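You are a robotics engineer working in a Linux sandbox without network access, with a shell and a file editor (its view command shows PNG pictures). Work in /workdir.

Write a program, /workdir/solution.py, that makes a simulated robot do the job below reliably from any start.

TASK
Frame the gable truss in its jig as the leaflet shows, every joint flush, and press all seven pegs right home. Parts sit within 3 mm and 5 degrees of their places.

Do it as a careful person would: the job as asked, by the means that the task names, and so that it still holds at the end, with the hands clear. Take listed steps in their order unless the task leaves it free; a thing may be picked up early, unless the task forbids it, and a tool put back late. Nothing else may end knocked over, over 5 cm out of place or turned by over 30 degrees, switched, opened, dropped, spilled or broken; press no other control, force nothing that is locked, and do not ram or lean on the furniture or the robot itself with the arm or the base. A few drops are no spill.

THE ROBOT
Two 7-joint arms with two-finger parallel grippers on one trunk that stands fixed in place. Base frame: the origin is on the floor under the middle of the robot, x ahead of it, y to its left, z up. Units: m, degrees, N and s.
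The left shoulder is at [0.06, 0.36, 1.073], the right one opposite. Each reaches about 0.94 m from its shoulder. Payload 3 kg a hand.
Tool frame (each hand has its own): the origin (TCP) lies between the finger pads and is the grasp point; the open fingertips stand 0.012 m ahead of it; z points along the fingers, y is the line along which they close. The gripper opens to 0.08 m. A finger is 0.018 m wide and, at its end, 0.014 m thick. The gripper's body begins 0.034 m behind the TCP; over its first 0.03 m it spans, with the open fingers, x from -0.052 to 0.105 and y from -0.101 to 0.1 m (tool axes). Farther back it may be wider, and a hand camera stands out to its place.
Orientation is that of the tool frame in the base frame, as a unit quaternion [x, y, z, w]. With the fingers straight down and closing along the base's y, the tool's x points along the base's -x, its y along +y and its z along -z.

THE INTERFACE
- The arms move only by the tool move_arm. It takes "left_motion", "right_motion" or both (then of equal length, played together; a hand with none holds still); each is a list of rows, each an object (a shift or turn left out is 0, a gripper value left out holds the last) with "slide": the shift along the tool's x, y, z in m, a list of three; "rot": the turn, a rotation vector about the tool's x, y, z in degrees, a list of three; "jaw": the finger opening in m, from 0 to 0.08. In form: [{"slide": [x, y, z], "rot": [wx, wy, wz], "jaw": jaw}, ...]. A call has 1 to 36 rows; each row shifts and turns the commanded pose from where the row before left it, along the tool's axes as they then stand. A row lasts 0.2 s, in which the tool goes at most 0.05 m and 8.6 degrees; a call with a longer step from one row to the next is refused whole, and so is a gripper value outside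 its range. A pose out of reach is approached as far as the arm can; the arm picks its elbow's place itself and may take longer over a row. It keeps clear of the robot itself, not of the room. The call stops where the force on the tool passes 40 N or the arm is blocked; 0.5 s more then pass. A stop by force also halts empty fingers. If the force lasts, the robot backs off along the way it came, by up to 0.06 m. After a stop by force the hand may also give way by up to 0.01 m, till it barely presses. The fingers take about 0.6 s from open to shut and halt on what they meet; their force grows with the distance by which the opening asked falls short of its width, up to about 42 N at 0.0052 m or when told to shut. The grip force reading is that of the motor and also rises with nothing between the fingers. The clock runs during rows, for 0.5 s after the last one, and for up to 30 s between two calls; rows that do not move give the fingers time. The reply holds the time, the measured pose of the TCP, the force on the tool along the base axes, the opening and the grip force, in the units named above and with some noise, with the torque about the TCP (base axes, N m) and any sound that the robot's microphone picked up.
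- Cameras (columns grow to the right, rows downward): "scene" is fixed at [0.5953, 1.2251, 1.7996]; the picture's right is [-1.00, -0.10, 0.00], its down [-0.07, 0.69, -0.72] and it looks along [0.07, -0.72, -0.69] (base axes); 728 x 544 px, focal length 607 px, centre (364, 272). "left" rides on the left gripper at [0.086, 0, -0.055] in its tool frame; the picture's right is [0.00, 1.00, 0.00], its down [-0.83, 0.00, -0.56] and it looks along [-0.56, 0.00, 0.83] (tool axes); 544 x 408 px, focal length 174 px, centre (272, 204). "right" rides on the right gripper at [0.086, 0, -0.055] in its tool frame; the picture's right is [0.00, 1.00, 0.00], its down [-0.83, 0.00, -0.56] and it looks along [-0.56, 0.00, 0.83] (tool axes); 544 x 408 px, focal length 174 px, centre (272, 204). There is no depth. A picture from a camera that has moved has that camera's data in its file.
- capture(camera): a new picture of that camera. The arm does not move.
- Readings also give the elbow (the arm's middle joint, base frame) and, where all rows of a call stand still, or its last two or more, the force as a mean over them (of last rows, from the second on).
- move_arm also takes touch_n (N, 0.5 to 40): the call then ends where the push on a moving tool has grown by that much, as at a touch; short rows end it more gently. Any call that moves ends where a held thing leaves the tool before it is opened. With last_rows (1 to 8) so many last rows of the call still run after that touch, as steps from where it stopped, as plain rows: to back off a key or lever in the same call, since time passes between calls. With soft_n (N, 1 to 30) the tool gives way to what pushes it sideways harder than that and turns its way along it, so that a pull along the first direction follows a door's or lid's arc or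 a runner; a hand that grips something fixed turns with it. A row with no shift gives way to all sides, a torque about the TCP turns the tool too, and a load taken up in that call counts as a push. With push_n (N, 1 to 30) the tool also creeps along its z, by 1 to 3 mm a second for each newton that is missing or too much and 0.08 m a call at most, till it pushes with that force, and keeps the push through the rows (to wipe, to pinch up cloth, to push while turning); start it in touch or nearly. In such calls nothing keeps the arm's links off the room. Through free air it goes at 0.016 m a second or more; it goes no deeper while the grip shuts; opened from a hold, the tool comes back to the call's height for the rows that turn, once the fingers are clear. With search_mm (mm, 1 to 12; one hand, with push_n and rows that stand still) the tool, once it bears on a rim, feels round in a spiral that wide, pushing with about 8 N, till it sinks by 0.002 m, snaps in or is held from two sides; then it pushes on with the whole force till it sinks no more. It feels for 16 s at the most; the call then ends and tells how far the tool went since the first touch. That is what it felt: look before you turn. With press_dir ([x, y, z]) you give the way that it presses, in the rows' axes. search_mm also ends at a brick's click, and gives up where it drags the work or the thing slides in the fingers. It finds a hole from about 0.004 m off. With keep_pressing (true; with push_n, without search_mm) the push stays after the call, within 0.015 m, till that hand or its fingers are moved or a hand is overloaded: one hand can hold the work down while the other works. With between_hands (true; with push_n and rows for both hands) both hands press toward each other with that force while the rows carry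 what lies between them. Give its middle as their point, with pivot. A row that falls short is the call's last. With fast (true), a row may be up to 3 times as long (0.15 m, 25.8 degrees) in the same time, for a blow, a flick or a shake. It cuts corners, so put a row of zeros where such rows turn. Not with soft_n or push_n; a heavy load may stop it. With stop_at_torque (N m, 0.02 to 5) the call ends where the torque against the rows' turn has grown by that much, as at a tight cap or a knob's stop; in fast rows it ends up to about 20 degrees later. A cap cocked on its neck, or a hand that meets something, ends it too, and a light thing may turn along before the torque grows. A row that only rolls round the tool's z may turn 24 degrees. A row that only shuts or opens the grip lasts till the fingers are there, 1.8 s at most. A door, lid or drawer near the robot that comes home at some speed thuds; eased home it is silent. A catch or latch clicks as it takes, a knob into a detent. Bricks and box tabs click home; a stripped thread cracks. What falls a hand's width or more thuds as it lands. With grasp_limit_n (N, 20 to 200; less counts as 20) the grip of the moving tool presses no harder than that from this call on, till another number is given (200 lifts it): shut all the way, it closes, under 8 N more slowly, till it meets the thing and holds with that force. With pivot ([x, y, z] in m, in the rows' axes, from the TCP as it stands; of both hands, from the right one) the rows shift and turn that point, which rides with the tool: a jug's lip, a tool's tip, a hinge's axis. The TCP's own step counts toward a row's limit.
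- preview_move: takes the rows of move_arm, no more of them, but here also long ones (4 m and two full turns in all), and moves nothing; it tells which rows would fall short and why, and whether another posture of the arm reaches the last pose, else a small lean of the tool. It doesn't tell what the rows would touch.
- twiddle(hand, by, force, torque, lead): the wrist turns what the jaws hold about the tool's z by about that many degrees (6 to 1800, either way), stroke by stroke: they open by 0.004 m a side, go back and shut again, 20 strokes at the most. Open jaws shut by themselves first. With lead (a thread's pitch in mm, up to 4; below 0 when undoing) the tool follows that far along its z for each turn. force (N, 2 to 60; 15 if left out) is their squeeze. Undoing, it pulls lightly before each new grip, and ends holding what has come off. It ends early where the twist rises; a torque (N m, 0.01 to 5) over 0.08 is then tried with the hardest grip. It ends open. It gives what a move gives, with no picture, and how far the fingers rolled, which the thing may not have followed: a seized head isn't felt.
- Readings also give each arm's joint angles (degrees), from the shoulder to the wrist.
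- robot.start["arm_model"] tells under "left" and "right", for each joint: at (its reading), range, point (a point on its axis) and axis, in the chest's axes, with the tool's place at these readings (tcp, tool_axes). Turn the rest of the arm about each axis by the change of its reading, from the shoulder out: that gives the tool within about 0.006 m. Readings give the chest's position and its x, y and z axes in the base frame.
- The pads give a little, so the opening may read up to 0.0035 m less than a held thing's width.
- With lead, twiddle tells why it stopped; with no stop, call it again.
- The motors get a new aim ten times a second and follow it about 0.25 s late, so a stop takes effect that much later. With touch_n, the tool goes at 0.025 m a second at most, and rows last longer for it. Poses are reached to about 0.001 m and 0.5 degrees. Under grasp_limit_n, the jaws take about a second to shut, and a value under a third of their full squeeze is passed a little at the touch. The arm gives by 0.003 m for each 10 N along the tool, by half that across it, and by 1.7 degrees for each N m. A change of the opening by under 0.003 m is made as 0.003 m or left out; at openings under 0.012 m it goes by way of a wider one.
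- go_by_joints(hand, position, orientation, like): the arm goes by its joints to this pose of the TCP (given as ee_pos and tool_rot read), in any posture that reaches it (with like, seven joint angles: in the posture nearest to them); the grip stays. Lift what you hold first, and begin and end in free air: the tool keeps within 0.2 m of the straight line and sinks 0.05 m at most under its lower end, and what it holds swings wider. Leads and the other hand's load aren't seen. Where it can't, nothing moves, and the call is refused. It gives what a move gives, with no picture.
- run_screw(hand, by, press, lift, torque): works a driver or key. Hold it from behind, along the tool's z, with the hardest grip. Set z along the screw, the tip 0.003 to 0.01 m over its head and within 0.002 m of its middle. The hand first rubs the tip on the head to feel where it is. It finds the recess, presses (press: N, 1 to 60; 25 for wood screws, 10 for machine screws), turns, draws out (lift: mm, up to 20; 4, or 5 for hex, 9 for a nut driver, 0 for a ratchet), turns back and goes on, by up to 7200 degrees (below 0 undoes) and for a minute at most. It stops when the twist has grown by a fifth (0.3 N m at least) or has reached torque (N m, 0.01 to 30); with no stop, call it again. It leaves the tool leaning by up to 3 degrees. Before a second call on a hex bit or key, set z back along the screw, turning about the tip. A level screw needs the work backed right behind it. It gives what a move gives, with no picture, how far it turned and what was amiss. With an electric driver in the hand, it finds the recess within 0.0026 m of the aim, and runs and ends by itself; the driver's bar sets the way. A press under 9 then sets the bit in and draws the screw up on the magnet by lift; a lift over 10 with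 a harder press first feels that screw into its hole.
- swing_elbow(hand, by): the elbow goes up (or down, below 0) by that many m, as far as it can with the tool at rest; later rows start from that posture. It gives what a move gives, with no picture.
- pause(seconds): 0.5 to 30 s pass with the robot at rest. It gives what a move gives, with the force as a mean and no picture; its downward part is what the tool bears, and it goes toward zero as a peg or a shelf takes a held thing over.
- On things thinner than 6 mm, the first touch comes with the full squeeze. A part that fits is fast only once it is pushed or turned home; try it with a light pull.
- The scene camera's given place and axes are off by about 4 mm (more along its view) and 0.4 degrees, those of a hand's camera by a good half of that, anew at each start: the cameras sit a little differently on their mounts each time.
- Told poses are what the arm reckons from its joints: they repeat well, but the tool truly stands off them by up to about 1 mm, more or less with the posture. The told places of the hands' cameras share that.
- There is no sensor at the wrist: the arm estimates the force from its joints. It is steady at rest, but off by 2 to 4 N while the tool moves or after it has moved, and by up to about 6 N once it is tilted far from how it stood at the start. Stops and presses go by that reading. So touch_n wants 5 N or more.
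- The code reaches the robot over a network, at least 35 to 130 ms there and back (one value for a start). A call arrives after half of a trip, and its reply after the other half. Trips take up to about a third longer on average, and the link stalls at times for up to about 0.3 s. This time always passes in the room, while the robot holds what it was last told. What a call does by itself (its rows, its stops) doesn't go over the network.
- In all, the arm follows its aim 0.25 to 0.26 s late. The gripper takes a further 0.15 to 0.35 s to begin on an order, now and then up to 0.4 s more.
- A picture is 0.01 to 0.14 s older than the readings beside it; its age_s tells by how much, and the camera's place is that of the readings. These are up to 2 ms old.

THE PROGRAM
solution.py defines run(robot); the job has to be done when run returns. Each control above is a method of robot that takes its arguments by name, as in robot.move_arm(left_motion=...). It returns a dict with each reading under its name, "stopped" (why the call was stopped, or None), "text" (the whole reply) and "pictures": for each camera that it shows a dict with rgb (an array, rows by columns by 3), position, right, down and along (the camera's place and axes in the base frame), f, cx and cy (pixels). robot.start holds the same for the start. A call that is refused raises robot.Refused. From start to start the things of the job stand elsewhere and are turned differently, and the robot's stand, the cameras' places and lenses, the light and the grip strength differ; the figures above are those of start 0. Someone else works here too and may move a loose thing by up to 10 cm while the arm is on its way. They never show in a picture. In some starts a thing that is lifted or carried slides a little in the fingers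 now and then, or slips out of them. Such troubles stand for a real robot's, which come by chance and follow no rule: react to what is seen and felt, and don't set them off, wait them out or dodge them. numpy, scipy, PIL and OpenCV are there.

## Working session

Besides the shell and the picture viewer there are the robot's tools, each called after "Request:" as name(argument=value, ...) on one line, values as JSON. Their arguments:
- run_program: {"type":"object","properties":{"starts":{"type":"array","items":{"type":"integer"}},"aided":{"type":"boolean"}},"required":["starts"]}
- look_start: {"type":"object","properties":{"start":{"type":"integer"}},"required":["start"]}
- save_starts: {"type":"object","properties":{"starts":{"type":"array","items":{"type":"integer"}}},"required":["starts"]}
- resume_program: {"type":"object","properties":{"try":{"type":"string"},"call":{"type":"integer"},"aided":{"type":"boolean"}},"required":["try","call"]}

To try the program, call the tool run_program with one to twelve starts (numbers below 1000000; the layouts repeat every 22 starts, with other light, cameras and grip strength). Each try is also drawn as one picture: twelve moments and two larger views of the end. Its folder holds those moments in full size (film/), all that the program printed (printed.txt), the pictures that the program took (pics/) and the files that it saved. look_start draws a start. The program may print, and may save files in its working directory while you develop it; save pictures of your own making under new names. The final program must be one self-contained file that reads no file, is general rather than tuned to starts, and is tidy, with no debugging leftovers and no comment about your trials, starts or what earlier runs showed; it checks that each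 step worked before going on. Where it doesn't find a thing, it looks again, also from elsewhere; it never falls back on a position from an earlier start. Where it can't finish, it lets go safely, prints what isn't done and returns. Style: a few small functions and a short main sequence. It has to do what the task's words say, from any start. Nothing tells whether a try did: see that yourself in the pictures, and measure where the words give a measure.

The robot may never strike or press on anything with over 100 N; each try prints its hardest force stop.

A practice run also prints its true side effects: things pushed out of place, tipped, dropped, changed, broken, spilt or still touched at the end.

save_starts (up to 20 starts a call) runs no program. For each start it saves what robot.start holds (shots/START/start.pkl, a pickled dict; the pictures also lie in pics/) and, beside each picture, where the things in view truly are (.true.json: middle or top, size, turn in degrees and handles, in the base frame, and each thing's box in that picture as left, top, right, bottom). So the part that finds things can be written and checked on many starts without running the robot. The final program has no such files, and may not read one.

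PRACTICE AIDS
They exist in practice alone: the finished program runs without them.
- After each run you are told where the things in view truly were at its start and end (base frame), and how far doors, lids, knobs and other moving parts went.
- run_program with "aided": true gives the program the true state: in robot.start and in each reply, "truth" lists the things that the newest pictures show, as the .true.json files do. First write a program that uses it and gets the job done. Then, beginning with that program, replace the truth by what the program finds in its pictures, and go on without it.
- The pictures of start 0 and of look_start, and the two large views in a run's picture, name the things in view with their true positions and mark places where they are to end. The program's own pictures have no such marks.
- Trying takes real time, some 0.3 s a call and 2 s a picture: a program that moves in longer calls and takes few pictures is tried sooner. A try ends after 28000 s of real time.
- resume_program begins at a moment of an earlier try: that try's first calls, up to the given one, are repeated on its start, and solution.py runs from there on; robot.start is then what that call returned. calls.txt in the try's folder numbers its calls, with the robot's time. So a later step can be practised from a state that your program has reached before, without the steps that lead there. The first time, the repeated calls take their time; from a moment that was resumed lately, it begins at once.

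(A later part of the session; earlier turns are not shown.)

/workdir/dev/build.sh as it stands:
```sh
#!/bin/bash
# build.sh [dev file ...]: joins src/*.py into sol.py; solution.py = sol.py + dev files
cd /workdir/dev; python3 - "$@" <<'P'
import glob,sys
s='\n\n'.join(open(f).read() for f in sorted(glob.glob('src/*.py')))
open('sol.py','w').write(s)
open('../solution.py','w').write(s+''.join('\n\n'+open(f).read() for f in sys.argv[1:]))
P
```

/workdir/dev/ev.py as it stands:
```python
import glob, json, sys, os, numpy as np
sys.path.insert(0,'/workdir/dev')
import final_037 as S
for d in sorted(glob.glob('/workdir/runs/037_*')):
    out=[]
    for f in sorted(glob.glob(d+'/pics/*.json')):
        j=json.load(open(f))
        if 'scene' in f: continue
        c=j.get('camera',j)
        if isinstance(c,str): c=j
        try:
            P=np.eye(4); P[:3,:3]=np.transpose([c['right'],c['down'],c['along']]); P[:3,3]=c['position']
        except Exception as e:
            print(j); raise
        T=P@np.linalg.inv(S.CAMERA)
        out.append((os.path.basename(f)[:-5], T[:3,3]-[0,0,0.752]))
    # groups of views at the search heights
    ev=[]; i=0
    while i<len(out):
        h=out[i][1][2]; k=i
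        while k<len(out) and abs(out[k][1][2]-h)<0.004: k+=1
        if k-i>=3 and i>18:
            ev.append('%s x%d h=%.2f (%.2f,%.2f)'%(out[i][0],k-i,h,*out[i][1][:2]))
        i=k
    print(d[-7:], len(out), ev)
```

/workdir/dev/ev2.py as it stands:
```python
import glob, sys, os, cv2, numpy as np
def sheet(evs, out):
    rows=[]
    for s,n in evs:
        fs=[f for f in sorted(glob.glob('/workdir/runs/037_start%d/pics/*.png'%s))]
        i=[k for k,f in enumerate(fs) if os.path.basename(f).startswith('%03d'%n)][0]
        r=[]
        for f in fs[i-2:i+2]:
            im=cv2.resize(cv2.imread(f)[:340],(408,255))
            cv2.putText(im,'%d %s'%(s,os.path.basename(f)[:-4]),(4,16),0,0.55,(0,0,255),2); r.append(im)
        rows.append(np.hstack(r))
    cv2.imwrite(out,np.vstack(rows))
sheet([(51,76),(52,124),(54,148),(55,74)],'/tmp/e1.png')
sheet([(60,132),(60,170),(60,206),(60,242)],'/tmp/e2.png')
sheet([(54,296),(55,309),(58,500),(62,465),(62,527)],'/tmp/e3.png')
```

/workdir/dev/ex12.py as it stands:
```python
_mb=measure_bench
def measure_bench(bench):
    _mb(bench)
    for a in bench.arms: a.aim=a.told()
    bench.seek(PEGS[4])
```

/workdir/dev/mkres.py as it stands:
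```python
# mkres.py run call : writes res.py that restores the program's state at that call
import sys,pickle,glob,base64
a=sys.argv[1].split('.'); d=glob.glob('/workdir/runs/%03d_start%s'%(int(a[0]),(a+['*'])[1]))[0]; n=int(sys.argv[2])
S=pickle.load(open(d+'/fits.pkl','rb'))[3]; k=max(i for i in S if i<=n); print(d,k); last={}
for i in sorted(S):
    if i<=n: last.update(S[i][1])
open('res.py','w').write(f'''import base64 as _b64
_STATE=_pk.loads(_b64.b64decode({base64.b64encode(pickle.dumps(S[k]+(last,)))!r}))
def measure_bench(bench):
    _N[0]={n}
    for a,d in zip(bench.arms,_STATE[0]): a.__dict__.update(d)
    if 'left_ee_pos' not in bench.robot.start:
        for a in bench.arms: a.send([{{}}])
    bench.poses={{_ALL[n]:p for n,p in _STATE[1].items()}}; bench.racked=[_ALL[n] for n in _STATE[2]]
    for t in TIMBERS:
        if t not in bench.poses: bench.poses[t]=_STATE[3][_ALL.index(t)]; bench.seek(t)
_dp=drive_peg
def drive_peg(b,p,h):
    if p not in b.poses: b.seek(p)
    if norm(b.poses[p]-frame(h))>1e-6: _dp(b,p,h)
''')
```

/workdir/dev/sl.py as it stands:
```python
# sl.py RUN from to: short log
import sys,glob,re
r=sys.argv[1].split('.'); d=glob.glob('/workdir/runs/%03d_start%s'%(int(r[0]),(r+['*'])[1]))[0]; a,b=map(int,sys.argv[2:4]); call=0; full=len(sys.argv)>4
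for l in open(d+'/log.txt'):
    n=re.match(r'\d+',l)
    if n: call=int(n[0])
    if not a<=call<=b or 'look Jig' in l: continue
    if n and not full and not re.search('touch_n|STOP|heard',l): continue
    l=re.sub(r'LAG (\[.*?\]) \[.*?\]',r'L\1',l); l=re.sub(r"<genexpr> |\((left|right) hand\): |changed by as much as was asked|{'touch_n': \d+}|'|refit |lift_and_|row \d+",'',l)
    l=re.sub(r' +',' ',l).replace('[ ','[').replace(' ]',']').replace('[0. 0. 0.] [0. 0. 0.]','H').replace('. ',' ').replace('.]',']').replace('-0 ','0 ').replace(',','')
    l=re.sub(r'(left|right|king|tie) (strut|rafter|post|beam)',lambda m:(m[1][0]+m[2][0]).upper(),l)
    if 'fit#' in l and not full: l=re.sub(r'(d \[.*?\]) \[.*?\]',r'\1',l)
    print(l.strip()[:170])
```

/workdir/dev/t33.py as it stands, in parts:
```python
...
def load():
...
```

Request:
resume_program(try="037_start62", call=418, aided=false)

```text
start 62: the program ran to its end; ended at 1025 s after 86 calls; force stops 0; side effects: none; picture: runs/048_start62/film.png
truly, at the start (base frame, m): tie beam middle [0.489, 0.437, 0.759], turned -88.0 degrees; king post middle [0.791, 0.874, 0.759], turned -2.0 degrees; left strut middle [0.541, 0.933, 0.759], turned -107.0 degrees; right strut middle [0.499, -0.215, 0.759], turned 82.0 degrees; left rafter middle [0.815, 0.769, 0.759], turned -10.0 degrees; right rafter middle [0.725, -0.078, 0.759], turned -5.0 degrees; oak peg middle [0.592, -0.182, 0.775], turned -85.0 degrees; oak peg middle [0.635, -0.178, 0.775], turned -85.0 degrees; oak peg middle [0.678, -0.175, 0.775], turned -85.0 degrees; oak peg middle [0.72, -0.171, 0.775], turned -85.0 degrees; oak peg middle [0.596, -0.224, 0.775], turned -85.0 degrees; oak peg middle [0.639, -0.22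, 0.775], turned -85.0 degrees; oak peg middle [0.681, -0.216, 0.775], turned -85.0 degrees; peg block middle [0.658, -0.197, 0.754], turned -85.0 degrees
truly, at the end (base frame, m): tie beam middle [0.644, 0.35, 0.771], turned -90.0 degrees; king post middle [0.731, 0.35, 0.771], turned 0.0 degrees; left strut middle [0.729, 0.409, 0.771], turned -127.0 degrees; right strut middle [0.728, 0.292, 0.771], turned -53.0 degrees; left rafter middle [0.716, 0.514, 0.771], turned -53.0 degrees; right rafter middle [0.716, 0.186, 0.771], turned -127.0 degrees; oak peg middle [0.762, 0.453, 0.78], turned -41.0 degrees; oak peg middle [0.644, 0.35, 0.78], turned -38.0 degrees; oak peg middle [0.761, 0.247, 0.78], turned -2.0 degrees; oak peg middle [0.644, 0.61, 0.78], turned -12.0 degrees; oak peg middle [0.827, 0.365, 0.78], turned -45.0 degrees; oak peg middle [0.827, 0.335, 0.78], turned 64.0 degrees
real s 196
```

```bash
cd /workdir/dev && python3 sl.py 48.62 418 462 f | grep -v "travel\|survey" | cut -c1-150
```

```text
418 l lower [118.1 -102.9 119.7] w10.9 F [0.8 0.4 0.4]
419 l lower [116.6 -102.8 69.6] w10.9 F [0.6 1.2 0.9]
420 l let_go [116.6 -102.8 69.6] w17.8 F [0.6 1.2 1.0]
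421 l let_go [116.2 -102.6 104.7] w17.8 F [0.8 1.4 0.4]
fit#21 peg [422] 0.97 d [0 -1.1 -6.3] [0.46 -0.04 0.01] at [117 -103.6 13.9] [0.64 0.11 14.7]
>> plan_carry (peg left [0 0 0] lean 0 y+1 [118.1 -102.5 25] [0 0 -15] True)
424 l press_peg [118.7 -103.2 78.1] w0.0 F [1.4 0.0 4.7]
425 l press [118.8 -102.7 74.3] w0.0 F [1.0 0.4 4.2]
426 l press [118.7 -102.8 73.5] w0.0 F [0.8 0.2 7.2]
427 l press [118.7 -103 72.5] w0.0 F [0.5 0.7 10.8] L[0 -0.5 4.2]
428 l press [118.6 -102.9 70.2] w0.0 F [-0.9 2.0 11.0] L[0 -0.4 4.9]
429 l press [118.3 -102.8 67.8] w0.0 F [-1.8 1.0 13.9] L[0 -0.6 5.5] [heard: snap]
430 l press [118.5 -102.8 67.8] w0.0 F [-3.4 1.2 18.5] L[0.6 -0.7 8.5]
431 l press_peg [117.2 -103.2 101.6] w0.0 F [1.3 -0.5 -0.5]
>> press_peg (array([118.1 -102.5 0]) True)
>> plan_carry (peg right [0 0 0] lean 0 y+1 [0 -260 25] [0 0 45] True)
fit#23 peg [435] 0.95 d [-0.7 -0.8 -0.1] [-0.22 0 -0] at [76.3 -521.2 -5.4] [-0.26 0.22 20.02]
436 r grasp [76.1 -521.2 71.9] w28.3 F [0.6 -1.2 0.2]
437 r grasp [75.9 -521.1 45.2] w28.3 F [-0.1 -0.8 1.2]
438 r close_on [75.8 -521.1 45.3] w11.2 F [-0.2 -0.7 1.3]
439 r bring [75.9 -521 70.3] w11.2 F [-0.3 -1.1 -2.9]
442 r lower [0.3 -259.9 125.9] w11.2 F [0.0 -1.8 -1.0]
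fit#25 measure peg [443] 1.00 d [-0.1 -0.2 -0] [-0.07 -1.72 -0] at [0.7 -259.9 75.2] [0.61 -1.66 44.89]
fit#26 measure peg [443] 1.00 d [0.1 -0.2 -0.1] [-0.07 -1.65 -0] at [0.8 -259.8 75.1] [0.58 -1.6 44.89]
fit#27 measure peg [443] 1.00 d [0.1 -0.2 -0.1] [-0.07 -1.65 -0] at [0.8 -259.8 75.1] [0.58 -1.6 44.89]
fit#28 measure hole [443] 1.00 d [-1 -0.4 -0] [0 0 0] at [-0.4 -261 -0] [0 0 45]
444 r lower [-0.7 -260.9 121.1] w11.2 F [-0.2 -2.5 -0.5]
445 r lower [-0.4 -260.5 70.7] w11.2 F [0.0 0.2 0.9]
446 r let_go [-0.4 -260.5 70.8] w18.2 F [0.0 0.2 0.9]
447 r let_go [-0.2 -259.7 105.3] w18.2 F [1.4 -0.1 -2.4]
fit#30 peg [448] 0.87 d [-1.9 -0.5 -7.2] [0.08 0.01 -0] at [-1.1 -262.1 12.9] [0.33 0.26 44.9]
>> plan_carry (peg left [0 0 0] lean 0 y+1 [0 -260 25] [0 0 -30] True)
451 l press_peg [0.2 -260.3 77.1] w0.0 F [0.3 0.2 4.5]
452 l press [0.2 -260.1 74.1] w0.0 F [0.3 0.6 3.4]
453 l press [0.7 -260.4 73] w0.0 F [-0.4 1.0 7.3]
454 l press [0.7 -260.5 71.8] w0.0 F [0.0 1.4 10.4] L[0.6 -0.4 3.7]
455 l press [1.1 -259.9 69.5] w0.0 F [-0.2 1.9 11.8] L[1 0 4.4]
456 l press [1.3 -259.4 67.6] w0.0 F [-0.7 2.4 13.4] L[1.3 0.3 5.5] [heard: snap]
457 l press [1.5 -259.5 67.6] w0.0 F [-1.4 3.9 19.0] L[1.6 0 8.5]
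458 l press_peg [-1 -260 101] w0.0 F [0.1 2.4 -0.2]
>> press_peg (array([0. -260. 0]) True)
```

```bash
cd /workdir/dev && python3 sl.py 48.62 373 406 f | grep -v "travel\|survey" | cut -c1-150
```

```text
>> search (peg [375 378 380 382] 0.93 [184.1 -13.3 66.8] [-4.75 0 0])
>> frame_truss [0.8 0 0.9 0 0.5 0 0.4 0 0.7 0 0.7 0]
>> plan_carry (peg left [0 0 0] lean 0 y+1 [184.1 -14.5 13] [0 0 -45] True)
fit#5 peg [384] 0.95 d [0.6 0.4 0.2] [-0.58 -0.04 -0] at [184.5 -13.9 17.1] [-4.21 -3.31 -89.95]
385 l grasp [184.7 -14.4 94.1] w28.0 F [0.4 0.5 1.6]
386 l grasp [184.6 -14.2 66.8] w28.0 F [1.9 0.3 1.9]
387 l close_on [184.6 -14.2 67.2] w11.5 F [1.9 0.3 1.6]
388 l bring [184.4 -13.9 92.2] w11.5 F [2.0 0.5 -1.0]
390 l lower [184.8 -14.5 113.6] w11.5 F [0.9 1.2 -1.0]
fit#7 measure peg [391] 0.90 d [0.6 0.1 0] [0.17 -0.17 0] at [185.3 -14.4 63.3] [-0.07 -0.21 -45.34]
fit#8 measure peg [391] 0.98 d [0.8 0.3 0.6] [-0.09 0.71 -0] at [185.5 -14.4 63.9] [0.03 0.73 -45.34]
fit#9 measure peg [391] 0.98 d [0.8 0.3 0.6] [-0.09 0.71 -0] at [185.5 -14.4 63.9] [0.03 0.73 -45.34]
fit#10 measure hole [391] 1.00 d [0.6 -1.1 0] [0 0 0] at [183.8 -15.7 0] [0 0 -45]
392 l lower [183.1 -15.5 108.6] w11.5 F [1.2 0.4 0.2]
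393 l lower [183.8 -15.3 60.4] w11.2 F [0.5 0.5 4.8]
394 l let_go [183.5 -15.1 58.4] w18.2 F [1.0 0.7 2.5]
395 l let_go [182.9 -15.4 105.3] w18.2 F [1.7 0.3 -0.4]
fit#12 peg [396] 0.92 d [0.3 -0.1 -0.2] [0.02 -0.03 0] at [184.2 -15.7 10.2] [0.18 -0.01 -45.08]
>> plan_carry (peg left [0 0 0] lean 0 y+1 [184.1 -14.5 25] [0 0 0] True)
398 l press_peg [184 -14.6 76.9] w0.0 F [1.4 0.2 4.9]
399 l press [184 -14.5 74.5] w0.0 F [2.3 0.5 4.6]
400 l press [184.1 -15.1 73.1] w0.0 F [1.5 1.3 7.6]
401 l press [184.8 -14.5 72.3] w0.0 F [0.9 1.7 9.4] L[0.7 0 4.4]
402 l press [184.9 -14.3 71.3] w0.0 F [-2.4 1.0 12.1] L[0.8 0 6.4]
403 l press [184.9 -13.9 67.6] w0.0 F [-0.9 0.2 10.8] L[1.3 0.2 5.7] [heard: snap]
404 l press [184.9 -13.9 67.6] w0.0 F [-3.5 0.2 16.0] L[1.6 0.2 8.7]
405 l press [184.9 -14 67.6] w0.0 F [-2.9 1.0 20.1] L[2.1 0.1 11.7]
406 l press_peg [184 -14.5 101.1] w0.0 F [0.2 1.3 -1.5]
>> press_peg (array([184.1 -14.5 0]) True)
>> plan_carry (peg left [0 0 0] lean 12 y+1 [118.1 -102.5 25] [0 0 15] True)
```

```bash
cd /workdir/dev && python3 mkres.py 44.58 483 && ./build.sh dbg.py res.py ex12.py
```

```text
/workdir/runs/044_start58 483
```

Request:
resume_program(try="037_start58", call=448, aided=false)

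```text
start 58: the program ran to its end; ended at 1117 s after 96 calls; force stops 0; side effects: none; picture: runs/049_start58/film.png
truly, at the start (base frame, m): tie beam middle [0.486, 0.169, 0.759], turned -92.0 degrees; king post middle [0.717, 0.698, 0.759], turned 176.0 degrees; left strut middle [0.485, 0.646, 0.759], turned -96.0 degrees; right strut middle [0.538, -0.347, 0.759], turned -127.0 degrees; left rafter middle [0.804, 0.612, 0.759], turned -3.0 degrees; right rafter middle [0.789, -0.21, 0.759], turned 2.0 degrees; oak peg middle [0.711, -0.29, 0.775], turned -104.0 degrees; oak peg middle [0.752, -0.3, 0.775], turned -104.0 degrees; oak peg middle [0.794, -0.311, 0.775], turned -104.0 degrees; oak peg middle [0.836, -0.321, 0.775], turned -104.0 degrees; oak peg middle [0.7, -0.331, 0.775], turned -104.0 degrees; oak peg middle [0.742, -0.341, 0.775], turned -104.0 degrees; oak peg middle [0.784, -0.352, 0.775], turned -104.0 degrees; peg block middle [0.768, -0.326, 0.754], turned -104.0 degrees
truly, at the end (base frame, m): tie beam middle [0.644, 0.199, 0.771], turned -90.0 degrees; king post middle [0.731, 0.2, 0.771], turned 0.0 degrees; left strut middle [0.729, 0.259, 0.771], turned -127.0 degrees; right strut middle [0.729, 0.141, 0.771], turned -53.0 degrees; left rafter middle [0.716, 0.363, 0.771], turned -53.0 degrees; right rafter middle [0.716, 0.036, 0.771], turned -127.0 degrees; oak peg middle [0.762, 0.303, 0.78], turned -54.0 degrees; oak peg middle [0.762, 0.097, 0.78], turned -26.0 degrees; oak peg middle [0.644, -0.061, 0.78], turned -78.0 degrees; oak peg middle [0.644, 0.459, 0.78], turned -27.0 degrees; oak peg middle [0.827, 0.215, 0.78], turned -48.0 degrees; oak peg middle [0.827, 0.185, 0.78], turned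 11.0 degrees; peg block middle [0.768, -0.326, 0.754], turned -104.0 degrees
real s 193
```

```bash
cd /workdir/dev && python3 sl.py 49.58 483 600 | grep "plan_carry\|lower\|>> press\|search" | cut -c1-130; ./build.sh && awk 'length>120' ../solution.py | wc -l; diff ../solution.py final_037.py; cp ../solution.py final_050.py
```

```text
>> search (peg [485 488 490 492] 0.89 [183.9 -13.1 67.7] [-5.07 -0.04 0])
>> plan_carry (peg left [0 0 0] lean 6 y+1 [184.1 -14.5 13] [0 0 -30] True)
503 l lower [184.8 -15.3 60] w10.9 F [-0.7 -0.6 5.8] L[1.1 0.4 2.4]
>> plan_carry (peg left [0 0 0] lean 6 y+1 [184.1 -14.5 25] [0 0 -15] True)
>> press_peg (array([184.1 -14.5 0]) True)
>> plan_carry (peg right [0 0 0] lean 18 y+1 [118.1 -102.5 25] [0 0 30] True)
533 r lower [118.3 -103.2 69.8] w10.9 F [-1.2 0.5 0.5]
>> plan_carry (peg left [0 0 0] lean 0 y+1 [118.1 -102.5 25] [0 0 -15] True)
>> press_peg (array([118.1 -102.5 0]) True)
>> plan_carry (peg right [0 0 0] lean 0 y+1 [0 -260 25] [0 0 30] True)
564 r lower [-1.9 -261.5 70.3] w10.9 F [0.1 -2.9 -0.1]
>> plan_carry (peg right [0 0 0] lean 0 y+1 [0 -260 25] [0 0 30] True)
>> press_peg (array([0. -260. 0]) True)
0
969d968
< PEG_DEEP = 0.013            # one that catches on the lower timber is guided in this far
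1054,1055c1053
<             foot = self.goal[2, 3]
<             hole, share = fit(PEG_HOLE, raised(self.goal, -foot), [view], (3, 3, 0.01, 0.01, 0.01, 0.01), 5)
---
>             hole, share = fit(PEG_HOLE, raised(self.goal, -PEG_START), [view], (3, 3, 0.01, 0.01, 0.01, 0.01), 5)
1057c1055
<                 self.goal = raised(hole, foot)
---
>                 self.goal = raised(hole, PEG_START)
1400,1402c1398
<         deeper, variety = [([frame(hole + PEG_DEEP * Z)], peg_grips(True), True)], max(0, tries - 1)
<         caught = stands_in(bench.poses[peg], hole)
<         carry = caught and plan_carry(bench, peg, deeper, variety) or plan_carry(bench, peg, stages, variety)
---
>         carry = plan_carry(bench, peg, stages, max(0, tries - 1))
```

```bash
cd /workdir && cmp solution.py dev/final_050.py && cmp solution.py dev/sol.py && grep -c "_log\|pickle\|truth" solution.py; tail -18 solution.py
```

```text
0
    raise Trouble("a peg would not go home")


def run(robot):
    bench, driven = Bench(robot), 0
    try:
        measure_bench(bench)
        frame_truss(bench)
        for peg, hole in zip(PEGS, HOLES):
            drive_peg(bench, peg, hole)
            driven += 1
    except Exception as trouble:    # whatever went wrong, the hands must let go safely
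        left = [timber.name for timber in unplaced(bench)] + ["%d of the pegs" % (len(PEGS) - driven)]
        print("Stopped: %s. Not in place: %s." % (trouble, ", ".join(left)))
    for arm in bench.arms:
        with contextlib.suppress(robot.Refused):
            arm.set_down()
            arm.park()
```

Request:
run_program(starts=[64,65,66,67,68,69,70,71,72,80,81,84], aided=false)

```text
start 64: the program ran to its end; ended at 1046 s after 527 calls; force stops 0; side effects: none; picture: runs/050_start64/film.png
truly, at the start (base frame, m): tie beam middle [0.505, 0.288, 0.759], turned -90.0 degrees; king post middle [0.755, 0.845, 0.759], turned 180.0 degrees; left strut middle [0.484, 0.766, 0.759], turned -89.0 degrees; right strut middle [0.53, -0.184, 0.759], turned -87.0 degrees; left rafter middle [0.746, 0.74, 0.759], turned -5.0 degrees; right rafter middle [0.846, -0.155, 0.759], turned 0.0 degrees; oak peg middle [0.694, -0.229, 0.775], turned -93.0 degrees; oak peg middle [0.737, -0.231, 0.775], turned -93.0 degrees; oak peg middle [0.779, -0.233, 0.775], turned -93.0 degrees; oak peg middle [0.822, -0.236, 0.775], turned -93.0 degrees; oak peg middle [0.691, -0.271, 0.775], turned -93.0 degrees; oak peg middle [0.734, -0.273, 0.775], turned -93.0 degrees; oak peg middle [0.777, -0.275, 0.775], turned -93.0 degrees; peg block middle [0.757, -0.253, 0.754], turned -93.0 degrees
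truly, at the end (base frame, m): tie beam middle [0.644, 0.3, 0.771], turned -90.0 degrees; king post middle [0.731, 0.3, 0.771], turned 0.0 degrees; left strut middle [0.729, 0.358, 0.771], turned -127.0 degrees; right strut middle [0.729, 0.242, 0.771], turned -53.0 degrees; left rafter middle [0.717, 0.463, 0.771], turned -53.0 degrees; right rafter middle [0.717, 0.137, 0.771], turned -127.0 degrees; oak peg middle [0.762, 0.402, 0.78], turned -103.0 degrees; oak peg middle [0.644, 0.3, 0.78], turned -37.0 degrees; oak peg middle [0.762, 0.198, 0.78], turned -70.0 degrees; oak peg middle [0.644, 0.04, 0.78], turned -75.0 degrees; oak peg middle [0.644, 0.56, 0.78], turned -30.0 degrees; oak peg middle [0.828, 0.314, 0.78], turned -52.0 degrees; oak peg middle [0.828, 0.285, 0.78], turned -40.0 degrees

start 65: the program ran to its end; ended at 1012 s after 392 calls; force stops 0; side effects: truss peg6 on the floor; picture: runs/050_start65/film.png
truly, at the start (base frame, m): tie beam middle [0.495, 0.249, 0.759], turned -88.0 degrees; king post middle [0.764, 0.789, 0.759], turned -1.0 degrees; left strut middle [0.524, 0.718, 0.759], turned -66.0 degrees; right strut middle [0.473, -0.176, 0.759], turned -89.0 degrees; left rafter middle [0.897, 0.669, 0.759], turned 2.0 degrees; right rafter middle [0.813, -0.181, 0.759], turned -5.0 degrees; oak peg middle [0.611, -0.264, 0.775], turned -98.0 degrees; oak peg middle [0.654, -0.27, 0.775], turned -98.0 degrees; oak peg middle [0.697, -0.276, 0.775], turned -98.0 degrees; oak peg middle [0.739, -0.282, 0.775], turned -98.0 degrees; oak peg middle [0.606, -0.306, 0.775], turned -98.0 degrees; oak peg middle [0.648, -0.312, 0.775], turned -98.0 degrees; oak peg middle [0.691, -0.318, 0.775], turned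 -98.0 degrees; peg block middle [0.672, -0.294, 0.754], turned -98.0 degrees
truly, at the end (base frame, m): tie beam middle [0.644, 0.25, 0.771], turned -90.0 degrees; king post middle [0.731, 0.25, 0.771], turned 0.0 degrees; left strut middle [0.729, 0.308, 0.771], turned -127.0 degrees; right strut middle [0.729, 0.191, 0.771], turned -54.0 degrees; left rafter middle [0.717, 0.413, 0.771], turned -53.0 degrees; right rafter middle [0.716, 0.086, 0.771], turned -127.0 degrees; oak peg middle [0.654, -0.27, 0.775], turned -98.0 degrees; oak peg middle [0.697, -0.276, 0.775], turned -98.0 degrees; oak peg middle [0.739, -0.282, 0.775], turned -98.0 degrees; oak peg middle [0.378, -0.311, 0.006], turned 173.0 degrees; oak peg middle [0.691, -0.318, 0.775], turned -98.0 degrees; peg block middle [0.672, -0.294, 0.754], turned -98.0 degrees
Stopped: the peg is not in sight. Not in place: 5 of the pegs.

start 66: the program ran to its end; ended at 933 s after 460 calls; force stops 2, the hardest at 40 N; side effects: none; picture: runs/050_start66/film.png
truly, at the start (base frame, m): tie beam middle [0.536, 0.153, 0.759], turned -87.0 degrees; king post middle [0.744, 0.661, 0.759], turned -178.0 degrees; left strut middle [0.518, 0.59, 0.759], turned -91.0 degrees; right strut middle [0.585, -0.326, 0.759], turned -78.0 degrees; left rafter middle [0.832, 0.575, 0.759], turned 2.0 degrees; right rafter middle [0.852, -0.276, 0.759], turned -177.0 degrees; oak peg middle [0.709, -0.359, 0.775], turned -127.0 degrees; oak peg middle [0.743, -0.385, 0.775], turned -127.0 degrees; oak peg middle [0.777, -0.411, 0.775], turned -127.0 degrees; oak peg middle [0.812, -0.437, 0.775], turned -127.0 degrees; oak peg middle [0.683, -0.393, 0.775], turned -127.0 degrees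; oak peg middle [0.718, -0.419, 0.775], turned -127.0 degrees; oak peg middle [0.752, -0.445, 0.775], turned -127.0 degrees; peg block middle [0.748, -0.415, 0.754], turned -127.0 degrees
truly, at the end (base frame, m): tie beam middle [0.694, 0.15, 0.771], turned -90.0 degrees; king post middle [0.781, 0.149, 0.771], turned 0.0 degrees; right strut middle [0.779, 0.091, 0.771], turned -53.0 degrees; left rafter middle [0.767, 0.313, 0.771], turned -53.0 degrees; right rafter middle [0.767, -0.014, 0.771], turned -127.0 degrees; oak peg middle [0.694, 0.149, 0.78], turned -140.0 degrees; oak peg middle [0.878, 0.164, 0.78], turned -84.0 degrees; oak peg middle [0.878, 0.134, 0.78], turned -26.0 degrees; peg block middle [0.747, -0.415, 0.754], turned -127.0 degrees

start 67: the program ran to its end; ended at 771 s after 392 calls; force stops 0; side effects: none; picture: runs/050_start67/film.png
truly, at the start (base frame, m): tie beam middle [0.492, 0.194, 0.759], turned -90.0 degrees; king post middle [0.745, 0.776, 0.759], turned 22.0 degrees; left strut middle [0.503, 0.678, 0.759], turned -94.0 degrees; right strut middle [0.485, -0.251, 0.759], turned -91.0 degrees; left rafter middle [0.759, 0.631, 0.759], turned -6.0 degrees; right rafter middle [0.726, -0.418, 0.759], turned 12.0 degrees; oak peg middle [0.549, -0.223, 0.775], turned -91.0 degrees; oak peg middle [0.592, -0.224, 0.775], turned -91.0 degrees; oak peg middle [0.635, -0.225, 0.775], turned -91.0 degrees; oak peg middle [0.678, -0.226, 0.775], turned -91.0 degrees; oak peg middle [0.548, -0.265, 0.775], turned -91.0 degrees; oak peg middle [0.591, -0.266, 0.775], turned -91.0 degrees; oak peg middle [0.634, -0.267, 0.775], turned -91.0 degrees; peg block middle [0.613, -0.245, 0.754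], turned -91.0 degrees
truly, at the end (base frame, m): tie beam middle [0.644, 0.2, 0.771], turned -90.0 degrees; king post middle [0.731, 0.2, 0.771], turned 0.0 degrees; left strut middle [0.729, 0.259, 0.771], turned -127.0 degrees; right strut middle [0.729, 0.142, 0.771], turned -53.0 degrees; left rafter middle [0.716, 0.364, 0.771], turned -53.0 degrees; right rafter middle [0.717, 0.037, 0.771], turned -127.0 degrees; oak peg middle [0.762, 0.303, 0.78], turned -42.0 degrees; oak peg middle [0.762, 0.098, 0.78], turned -48.0 degrees; oak peg middle [0.643, 0.46, 0.78], turned -20.0 degrees; oak peg middle [0.827, 0.216, 0.78], turned -47.0 degrees; oak peg middle [0.828, 0.186, 0.78], turned -6.0 degrees; peg block middle [0.613, -0.245, 0.754], turned -91.0 degrees

start 68: the program ran to its end; ended at 1020 s after 464 calls; force stops 1, the hardest at 40 N; side effects: none; picture: runs/050_start68/film.png
truly, at the start (base frame, m): tie beam middle [0.484, 0.226, 0.759], turned -91.0 degrees; king post middle [0.811, 0.834, 0.759], turned -22.0 degrees; left strut middle [0.526, 0.741, 0.759], turned -90.0 degrees; right strut middle [0.632, -0.365, 0.759], turned 161.0 degrees; left rafter middle [0.807, 0.71, 0.759], turned 0.0 degrees; right rafter middle [0.735, -0.165, 0.759], turned -2.0 degrees; oak peg middle [0.539, -0.237, 0.775], turned -93.0 degrees; oak peg middle [0.582, -0.24, 0.775], turned -93.0 degrees; oak peg middle [0.625, -0.242, 0.775], turned -93.0 degrees; oak peg middle [0.668, -0.245, 0.775], turned -93.0 degrees; oak peg middle [0.537, -0.279, 0.775], turned -93.0 degrees; oak peg middle [0.58, -0.282, 0.775], turned -93.0 degrees; oak peg middle [0.623, -0.284, 0.775], turned -93.0 degrees; peg block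 middle [0.603, -0.262, 0.754], turned -93.0 degrees
truly, at the end (base frame, m): tie beam middle [0.643, 0.25, 0.771], turned -90.0 degrees; king post middle [0.731, 0.251, 0.771], turned 0.0 degrees; left strut middle [0.728, 0.309, 0.771], turned -127.0 degrees; right strut middle [0.728, 0.192, 0.771], turned -53.0 degrees; left rafter middle [0.716, 0.414, 0.771], turned -53.0 degrees; right rafter middle [0.716, 0.087, 0.771], turned -127.0 degrees; oak peg middle [0.762, 0.353, 0.78], turned -44.0 degrees; oak peg middle [0.643, 0.25, 0.78], turned -53.0 degrees; oak peg middle [0.762, 0.148, 0.78], turned -115.0 degrees; oak peg middle [0.644, -0.009, 0.78], turned -79.0 degrees; oak peg middle [0.643, 0.51, 0.78], turned -32.0 degrees; oak peg middle [0.827, 0.266, 0.78], turned -82.0 degrees; oak peg middle [0.828, 0.236, 0.78], turned -101.0 degrees; peg block middle [0.603, -0.261, 0.754], turned -94.0 degrees

start 69: the program ran to its end; ended at 863 s after 425 calls; force stops 1, the hardest at 42 N; side effects: none; picture: runs/050_start69/film.png
truly, at the start (base frame, m): tie beam middle [0.497, 0.381, 0.759], turned -90.0 degrees; king post middle [0.667, 0.926, 0.759], turned 147.0 degrees; left strut middle [0.463, 0.809, 0.759], turned -100.0 degrees; right strut middle [0.474, -0.13, 0.759], turned 85.0 degrees; left rafter middle [0.766, 0.767, 0.759], turned -1.0 degrees; right rafter middle [0.814, -0.087, 0.759], turned -1.0 degrees; oak peg middle [0.549, -0.177, 0.775], turned -91.0 degrees; oak peg middle [0.592, -0.178, 0.775], turned -91.0 degrees; oak peg middle [0.635, -0.179, 0.775], turned -91.0 degrees; oak peg middle [0.678, -0.179, 0.775], turned -91.0 degrees; oak peg middle [0.549, -0.219, 0.775],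 turned -91.0 degrees; oak peg middle [0.592, -0.22, 0.775], turned -91.0 degrees; oak peg middle [0.635, -0.221, 0.775], turned -91.0 degrees; peg block middle [0.613, -0.199, 0.754], turned -91.0 degrees
truly, at the end (base frame, m): tie beam middle [0.644, 0.35, 0.771], turned -90.0 degrees; king post middle [0.732, 0.35, 0.771], turned 0.0 degrees; left strut middle [0.729, 0.409, 0.771], turned -127.0 degrees; right strut middle [0.729, 0.292, 0.771], turned -53.0 degrees; left rafter middle [0.717, 0.514, 0.771], turned -53.0 degrees; right rafter middle [0.718, 0.187, 0.771], turned -127.0 degrees; oak peg middle [0.762, 0.453, 0.78], turned -38.0 degrees; oak peg middle [0.763, 0.248, 0.78], turned -63.0 degrees; oak peg middle [0.644, 0.61, 0.78], turned -13.0 degrees; oak peg middle [0.829, 0.365, 0.78], turned -34.0 degrees; oak peg middle [0.829, 0.336, 0.78], turned -32.0 degrees; peg block middle [0.613, -0.199, 0.754], turned -91.0 degrees

start 70: the program ran to its end; ended at 944 s after 444 calls; force stops 1, the hardest at 40 N; side effects: none; picture: runs/050_start70/film.png
truly, at the start (base frame, m): tie beam middle [0.497, 0.178, 0.759], turned -90.0 degrees; king post middle [0.751, 0.725, 0.759], turned 170.0 degrees; left strut middle [0.532, 0.684, 0.759], turned -102.0 degrees; right strut middle [0.5, -0.36, 0.759], turned 101.0 degrees; left rafter middle [0.834, 0.619, 0.759], turned -2.0 degrees; right rafter middle [0.748, -0.235, 0.759], turned 2.0 degrees; oak peg middle [0.668, -0.317, 0.775], turned -125.0 degrees; oak peg middle [0.703, -0.342, 0.775], turned -125.0 degrees; oak peg middle [0.738, -0.366, 0.775], turned -125.0 degrees; oak peg middle [0.773, -0.391, 0.775], turned -125.0 degrees; oak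 peg middle [0.643, -0.351, 0.775], turned -125.0 degrees; oak peg middle [0.678, -0.376, 0.775], turned -125.0 degrees; oak peg middle [0.714, -0.401, 0.775], turned -125.0 degrees; peg block middle [0.708, -0.371, 0.754], turned -125.0 degrees
truly, at the end (base frame, m): tie beam middle [0.644, 0.2, 0.771], turned -90.0 degrees; king post middle [0.731, 0.199, 0.771], turned 0.0 degrees; left strut middle [0.729, 0.258, 0.771], turned -127.0 degrees; right strut middle [0.729, 0.141, 0.771], turned -53.0 degrees; left rafter middle [0.716, 0.363, 0.771], turned -53.0 degrees; right rafter middle [0.717, 0.036, 0.771], turned -127.0 degrees; oak peg middle [0.762, 0.302, 0.78], turned -59.0 degrees; oak peg middle [0.644, 0.2, 0.78], turned -159.0 degrees; oak peg middle [0.762, 0.096, 0.78], turned -154.0 degrees; oak peg middle [0.644, -0.06, 0.78], turned -93.0 degrees; oak peg middle [0.644, 0.46, 0.78], turned -40.0 degrees; oak peg middle [0.828, 0.214, 0.78], turned -73.0 degrees; oak peg middle [0.828, 0.184, 0.78], turned -73.0 degrees; peg block middle [0.708, -0.371, 0.754], turned -125.0 degrees

start 71: the program ran to its end; ended at 892 s after 427 calls; force stops 0; side effects: none; picture: runs/050_start71/film.png
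truly, at the start (base frame, m): tie beam middle [0.487, 0.259, 0.759], turned -93.0 degrees; king post middle [0.739, 0.756, 0.759], turned 1.0 degrees; left strut middle [0.473, 0.729, 0.759], turned -96.0 degrees; right strut middle [0.555, -0.229, 0.759], turned -109.0 degrees; left rafter middle [0.767, 0.666, 0.759], turned 3.0 degrees; right rafter middle [0.853, -0.171, 0.759], turned 2.0 degrees; oak peg middle [0.667, -0.253, 0.775], turned -87.0 degrees; oak peg middle [0.71, -0.251, 0.775], turned -87.0 degrees; oak peg middle [0.753, -0.249, 0.775], turned -87.0 degrees; oak peg middle [0.796, -0.246, 0.775], turned -87.0 degrees; oak peg middle [0.67, -0.295, 0.775], turned -87.0 degrees; oak peg middle [0.713, -0.293, 0.775], turned -87.0 degrees; oak peg middle [0.756, -0.291, 0.775], turned -87.0 degrees; peg block middle [0.733, -0.271, 0.754], turned -87.0 degrees
truly, at the end (base frame, m): tie beam middle [0.644, 0.25, 0.771], turned -90.0 degrees; king post middle [0.73, 0.25, 0.771], turned 0.0 degrees; left strut middle [0.729, 0.309, 0.771], turned -127.0 degrees; right strut middle [0.728, 0.191, 0.771], turned -53.0 degrees; left rafter middle [0.716, 0.414, 0.771], turned -53.0 degrees; right rafter middle [0.716, 0.086, 0.771], turned -127.0 degrees; oak peg middle [0.762, 0.353, 0.78], turned -93.0 degrees; oak peg middle [0.644, 0.25, 0.78], turned -100.0 degrees; oak peg middle [0.761, 0.147, 0.78], turned -156.0 degrees; oak peg middle [0.643, -0.01, 0.78], turned -78.0 degrees; oak peg middle [0.644, 0.51, 0.78], turned -15.0 degrees; oak peg middle [0.827, 0.265, 0.78], turned -35.0 degrees; oak peg middle [0.827, 0.235, 0.78], turned -37.0 degrees; peg block middle [0.733, -0.271, 0.754], turned -87.0 degrees

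start 72: the program ran to its end; ended at 973 s after 482 calls; force stops 2, the hardest at 41 N; side effects: none; picture: runs/050_start72/film.png
truly, at the start (base frame, m): tie beam middle [0.528, 0.11, 0.759], turned -88.0 degrees; king post middle [0.787, 0.73, 0.759], turned 141.0 degrees; left strut middle [0.544, 0.613, 0.759], turned -86.0 degrees; right strut middle [0.608, -0.429, 0.759], turned 95.0 degrees; left rafter middle [0.807, 0.564, 0.759], turned -1.0 degrees; right rafter middle [0.796, -0.288, 0.759], turned -8.0 degrees; oak peg middle [0.693, -0.398, 0.775], turned -85.0 degrees; oak peg middle [0.736, -0.394, 0.775], turned -85.0 degrees; oak peg middle [0.778, -0.39, 0.775], turned -85.0 degrees; oak peg middle [0.821, -0.387, 0.775], turned -85.0 degrees; oak peg middle [0.696, -0.44, 0.775], turned -85.0 degrees; oak peg middle [0.739, -0.436, 0.775], turned -85.0 degrees; oak peg middle [0.782, -0.432, 0.775], turned -85.0 degrees; peg block middle [0.759, -0.413, 0.754], turned -85.0 degrees
truly, at the end (base frame, m): tie beam middle [0.694, 0.15, 0.771], turned -90.0 degrees; king post middle [0.781, 0.15, 0.771], turned 0.0 degrees; left strut middle [0.779, 0.209, 0.771], turned -127.0 degrees; right strut middle [0.779, 0.092, 0.771], turned -53.0 degrees; left rafter middle [0.766, 0.314, 0.771], turned -53.0 degrees; right rafter middle [0.766, -0.013, 0.771], turned -127.0 degrees; oak peg middle [0.694, 0.41, 0.78], turned -35.0 degrees; oak peg middle [0.877, 0.165, 0.779], turned -57.0 degrees; oak peg middle [0.877, 0.135, 0.78], turned -94.0 degrees; peg block middle [0.758, -0.412, 0.754], turned -85.0 degrees

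start 80: the program ran to its end; ended at 1037 s after 526 calls; force stops 1, the hardest at 68 N; side effects: none; picture: runs/050_start80/film.png
truly, at the start (base frame, m): tie beam middle [0.486, 0.169, 0.759], turned -92.0 degrees; king post middle [0.717, 0.698, 0.759], turned 176.0 degrees; left strut middle [0.485, 0.646, 0.759], turned -96.0 degrees; right strut middle [0.538, -0.347, 0.759], turned -127.0 degrees; left rafter middle [0.804, 0.612, 0.759], turned -3.0 degrees; right rafter middle [0.789, -0.21, 0.759], turned 2.0 degrees; oak peg middle [0.711, -0.29, 0.775], turned -104.0 degrees; oak peg middle [0.752, -0.3, 0.775], turned -104.0 degrees; oak peg middle [0.794, -0.311, 0.775], turned -104.0 degrees; oak peg middle [0.836, -0.321, 0.775], turned -104.0 degrees; oak peg middle [0.7, -0.331, 0.775], turned -104.0 degrees; oak peg middle [0.742, -0.341, 0.775], turned -104.0 degrees; oak peg middle [0.784, -0.352, 0.775], turned -104.0 degrees; peg block middle [0.768, -0.326, 0.754], turned -104.0 degrees
truly, at the end (base frame, m): tie beam middle [0.644, 0.199, 0.771], turned -90.0 degrees; king post middle [0.731, 0.199, 0.771], turned 0.0 degrees; left strut middle [0.729, 0.259, 0.771], turned -127.0 degrees; right strut middle [0.728, 0.141, 0.771], turned -53.0 degrees; left rafter middle [0.716, 0.363, 0.771], turned -53.0 degrees; right rafter middle [0.716, 0.036, 0.771], turned -127.0 degrees; oak peg middle [0.761, 0.303, 0.78], turned -62.0 degrees; oak peg middle [0.761, 0.097, 0.78], turned -26.0 degrees; oak peg middle [0.644, -0.061, 0.78], turned -69.0 degrees; oak peg middle [0.643, 0.459, 0.78], turned -13.0 degrees; oak peg middle [0.827, 0.214, 0.78], turned -44.0 degrees; oak peg middle [0.827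, 0.184, 0.78], turned -48.0 degrees; peg block middle [0.768, -0.326, 0.754], turned -104.0 degrees

start 81: the program ran to its end; ended at 1031 s after 474 calls; force stops 5, the hardest at 47 N; side effects: none; picture: runs/050_start81/film.png
truly, at the start (base frame, m): tie beam middle [0.511, 0.262, 0.759], turned -90.0 degrees; king post middle [0.708, 0.828, 0.759], turned -141.0 degrees; left strut middle [0.494, 0.82, 0.759], turned 110.0 degrees; right strut middle [0.503, -0.333, 0.759], turned -90.0 degrees; left rafter middle [0.78, 0.659, 0.759], turned -2.0 degrees; right rafter middle [0.797, -0.214, 0.759], turned 2.0 degrees; oak peg middle [0.572, -0.283, 0.775], turned -97.0 degrees; oak peg middle [0.614, -0.289, 0.775], turned -97.0 degrees; oak peg middle [0.657, -0.294, 0.775], turned -97.0 degrees; oak peg middle [0.7, -0.3, 0.775], turned -97.0 degrees; oak peg middle [0.566, -0.325, 0.775], turned -97.0 degrees; oak peg middle [0.609, -0.33, 0.775], turned -97.0 degrees; oak peg middle [0.652, -0.336, 0.775], turned -97.0 degrees; peg block middle [0.633, -0.312, 0.754], turned -97.0 degrees
truly, at the end (base frame, m): tie beam middle [0.644, 0.25, 0.771], turned -90.0 degrees; king post middle [0.731, 0.25, 0.771], turned 0.0 degrees; left strut middle [0.729, 0.309, 0.771], turned -127.0 degrees; right strut middle [0.729, 0.191, 0.771], turned -53.0 degrees; left rafter middle [0.717, 0.414, 0.771], turned -53.0 degrees; right rafter middle [0.716, 0.086, 0.771], turned -127.0 degrees; oak peg middle [0.762, 0.353, 0.78], turned -76.0 degrees; oak peg middle [0.762, 0.147, 0.78], turned -174.0 degrees; oak peg middle [0.644, 0.51, 0.78], turned -124.0 degrees; oak peg middle [0.828, 0.264, 0.78], turned -34.0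 degrees; oak peg middle [0.828, 0.235, 0.78], turned -43.0 degrees; peg block middle [0.633, -0.312, 0.754], turned -97.0 degrees

start 84: the program ran to its end; ended at 871 s after 419 calls; force stops 1, the hardest at 40 N; side effects: none; picture: runs/050_start84/film.png
truly, at the start (base frame, m): tie beam middle [0.489, 0.437, 0.759], turned -88.0 degrees; king post middle [0.792, 0.874, 0.759], turned -2.0 degrees; left strut middle [0.541, 0.932, 0.759], turned -107.0 degrees; right strut middle [0.499, -0.215, 0.759], turned 82.0 degrees; left rafter middle [0.816, 0.769, 0.759], turned -10.0 degrees; right rafter middle [0.725, -0.078, 0.759], turned -5.0 degrees; oak peg middle [0.592, -0.182, 0.775], turned -85.0 degrees; oak peg middle [0.635, -0.179, 0.775], turned -85.0 degrees; oak peg middle [0.678, -0.175, 0.775], turned -85.0 degrees; oak peg middle [0.72, -0.171, 0.775], turned -85.0 degrees; oak peg middle [0.596, -0.224, 0.775], turned -85.0 degrees; oak peg middle [0.638, -0.22, 0.775], turned -85.0 degrees; oak peg middle [0.681, -0.217, 0.775], turned -85.0 degrees; peg block middle [0.658, -0.198, 0.754], turned -85.0 degrees
truly, at the end (base frame, m): tie beam middle [0.644, 0.349, 0.771], turned -90.0 degrees; king post middle [0.731, 0.349, 0.771], turned 0.0 degrees; left strut middle [0.729, 0.408, 0.771], turned -127.0 degrees; right strut middle [0.729, 0.291, 0.771], turned -53.0 degrees; left rafter middle [0.716, 0.513, 0.771], turned -53.0 degrees; right rafter middle [0.717, 0.186, 0.771], turned -127.0 degrees; oak peg middle [0.762, 0.452, 0.78], turned -34.0 degrees; oak peg middle [0.762, 0.247, 0.78], turned -22.0 degrees; oak peg middle [0.643, 0.609, 0.78], turned -13.0 degrees; oak peg middle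 [0.828, 0.364, 0.78], turned -3.0 degrees; oak peg middle [0.828, 0.335, 0.78], turned -84.0 degrees
```

```bash
cd /workdir; sed -i "s/037_/050_/" dev/ev.py dev/ev2.py; python3 dev/ev.py | sed 's/_left/l/g; s/_right/r/g; s/h=0//g' | cut -c1-330; python3 - <<'E'
for s in (80,81):
    calls=[l.split() for l in open('/workdir/runs/050_start%d/calls.txt'%s)]
    dt=[0]+[float(b[1])-float(a[1]) for a,b in zip(calls,calls[1:])]
    i=0
    while i<len(calls):
        k=i
        while k<len(calls) and calls[k][3]=='move_arm': k+=1
        if sum(1.05<d<1.45 for d in dt[i:k])>=5: print(s,i+1,' '.join('%.1f'%d for d in dt[i:k]))
        i=k+1
E
```

```text
start64 102 ['065l x4 .07 (0.64,0.30)', '089l x3 .16 (0.70,0.15)', '151l x3 .08 (0.53,-0.19)', '174l x3 .16 (0.70,0.15)', '181l x8 .08 (0.73,0.74)', '270l x3 .16 (0.70,0.15)', '335l x3 .13 (0.76,0.40)']
start65 110 ['111l x3 .08 (0.52,0.72)', '134l x3 .16 (0.70,0.10)', '221l x3 .16 (0.69,0.10)', '268l x3 .13 (0.76,0.35)', '310r x52 .12 (0.64,-0.09)']
start66 77 ['214l x3 .16 (0.74,-0.00)']
start67 76 ['101l x3 .08 (0.50,0.68)', '124l x3 .16 (0.69,0.05)', '165l x6 .08 (0.76,0.63)', '197l x3 .16 (0.69,0.05)', '208r x5 .08 (0.73,-0.42)', '238l x3 .16 (0.69,0.05)']
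start68 88 ['175r x4 .18 (0.47,-0.10)', '210l x4 .18 (0.51,0.43)', '239l x3 .08 (0.79,0.71)', '264l x3 .16 (0.69,0.10)', '293l x3 .16 (0.70,0.10)', '368l x4 .13 (0.83,0.26)']
start69 78 ['089l x4 .18 (0.53,0.84)', '236l x5 .08 (0.50,0.15)', '264l x3 .16 (0.69,0.20)']
start70 75 ['206l x3 .16 (0.69,0.05)']
start71 73 ['184l x3 .08 (0.50,0.25)', '206l x3 .16 (0.70,0.10)']
start72 81 ['234l x3 .16 (0.74,0.00)']
start80 97 ['080l x3 .16 (0.69,0.05)', '209r x9 .09 (0.72,0.04)', '246l x3 .16 (0.70,0.05)', '285l x3 .16 (0.70,0.05)']
start81 80 ['144r x4 .18 (0.49,-0.41)', '185l x4 .18 (0.52,0.38)']
start84 82 ['074l x4 .18 (0.60,0.28)', '083l x3 .16 (0.70,0.20)', '118l x4 .18 (0.70,0.77)', '263l x3 .16 (0.70,0.20)']
80 289 1.9 3.5 1.2 1.1 1.2 1.1 1.2 1.1 1.6 2.6 3.3 1.8
80 331 1.9 3.5 1.2 1.1 1.2 1.1 1.2 1.1 1.2 1.5 3.8 3.2 1.7
80 374 1.8 3.6 1.1 1.2 1.1 1.2 1.1 1.2 1.1 1.6 4.2 3.4 1.7 1.0
80 403 6.3 3.5 3.6 1.1 1.2 1.1 1.2 1.1 1.2 1.5 3.8 3.1 1.8 0.9
80 448 1.9 3.5 1.2 1.1 1.2 1.1 1.2 1.1 1.2 1.5 4.5 3.4 1.7 0.9
80 477 5.7 4.6 3.5 1.2 1.1 1.2 1.1 1.2 1.1 1.1 1.3 1.1 1.1 0.6 1.2 1.1 1.2 1.1 1.6 4.6 3.4 1.7 1.0
80 515 4.6 5.1 3.6 1.1 1.2 1.1 1.2 1.1 1.2 1.1 1.5 5.2
81 244 2.2 3.7 1.2 1.2 1.2 1.2 1.3 1.2 1.6 6.3 1.8
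81 270 2.7 3.7 1.2 1.2 1.2 1.2 1.3 1.2 1.2 1.6 3.7
81 314 1.9 3.7 1.2 1.2 1.2 1.2 1.3 1.2 1.2 1.2 1.3 1.2 1.2 1.2 1.6 4.2
81 349 3.4 3.6 1.3 1.2 1.2 1.2 1.3 1.2 1.0 1.2 1.3 1.2 1.3 1.2 1.2 1.6 3.7
81 399 2.0 3.6 1.2 1.3 1.2 1.2 1.2 1.2 1.2 1.6 4.4
81 429 4.2 3.6 1.3 1.2 1.2 1.2 1.2 1.3 1.2 1.0 1.2 1.2 1.2 1.2 1.7 4.3
81 463 1.8 3.6 1.2 1.2 1.2 1.2 1.3 1.2 1.2 1.6
```

```bash
cd /workdir; python3 - <<'E'
import glob,os,json,cv2,numpy as np,sys
sys.path.insert(0,'dev'); import final_050 as S
d='/workdir/runs/050_start65'
calls=[l.split() for l in open(d+'/calls.txt')]
caps=[c for c in calls if c[3]=='capture']
pics=sorted(glob.glob(d+'/pics/*.png'))[3:]
i=[k for k,p in enumerate(pics) if os.path.basename(p).startswith('310')][0]
ims=[]
for p,c in list(zip(pics,caps))[i-2:i+2]:
    j=json.load(open(p[:-3]+'json')); P=np.eye(4); P[:3,:3]=np.transpose([j['right'],j['down'],j['along']]); P[:3,3]=j['position']
    print(os.path.basename(p),c[:2],(P@np.linalg.inv(S.CAMERA))[:3,3].round(3))
    im=cv2.resize(cv2.imread(p)[:340],(408,255)); cv2.putText(im,os.path.basename(p),(4,16),0,.55,(0,0,255),2); ims.append(im)
cv2.imwrite('/tmp/o.png',np.hstack(ims[1:]))
a,b=int(caps[i-1][0]),int(caps[i][0])
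print(' '.join('%s:%.1f'%(calls[k][0],float(calls[k][1])-float(calls[k-1][1])) for k in range(a,b)))
E
```

```text
282_left.png ['244', '523.3'] [0.763 0.35  0.857]
298_right.png ['259', '550.0'] [ 0.648 -0.311  0.831]
310_right.png ['270', '574.1'] [ 0.645 -0.089  0.875]
312_right.png ['272', '578.4'] [ 0.645 -0.09   0.875]
260:1.0 261:3.0 262:2.3 263:1.8 264:1.3 265:3.1 266:1.4 267:1.5 268:1.0 269:7.6 270:0.1
```

View /tmp/o.png

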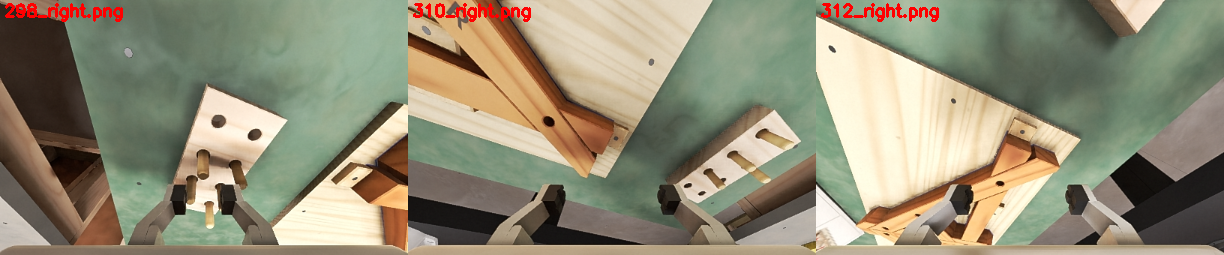

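```bash
cd /workdir && cat > solution.py <<'E'
def run(robot):
    r=robot.start
    for s in ('left','right'): print(s,r[s+'_ee_pos'],r[s+'_wrist_force'],r[s+'_tool_rot'])
E
```

```text
(no output)
```

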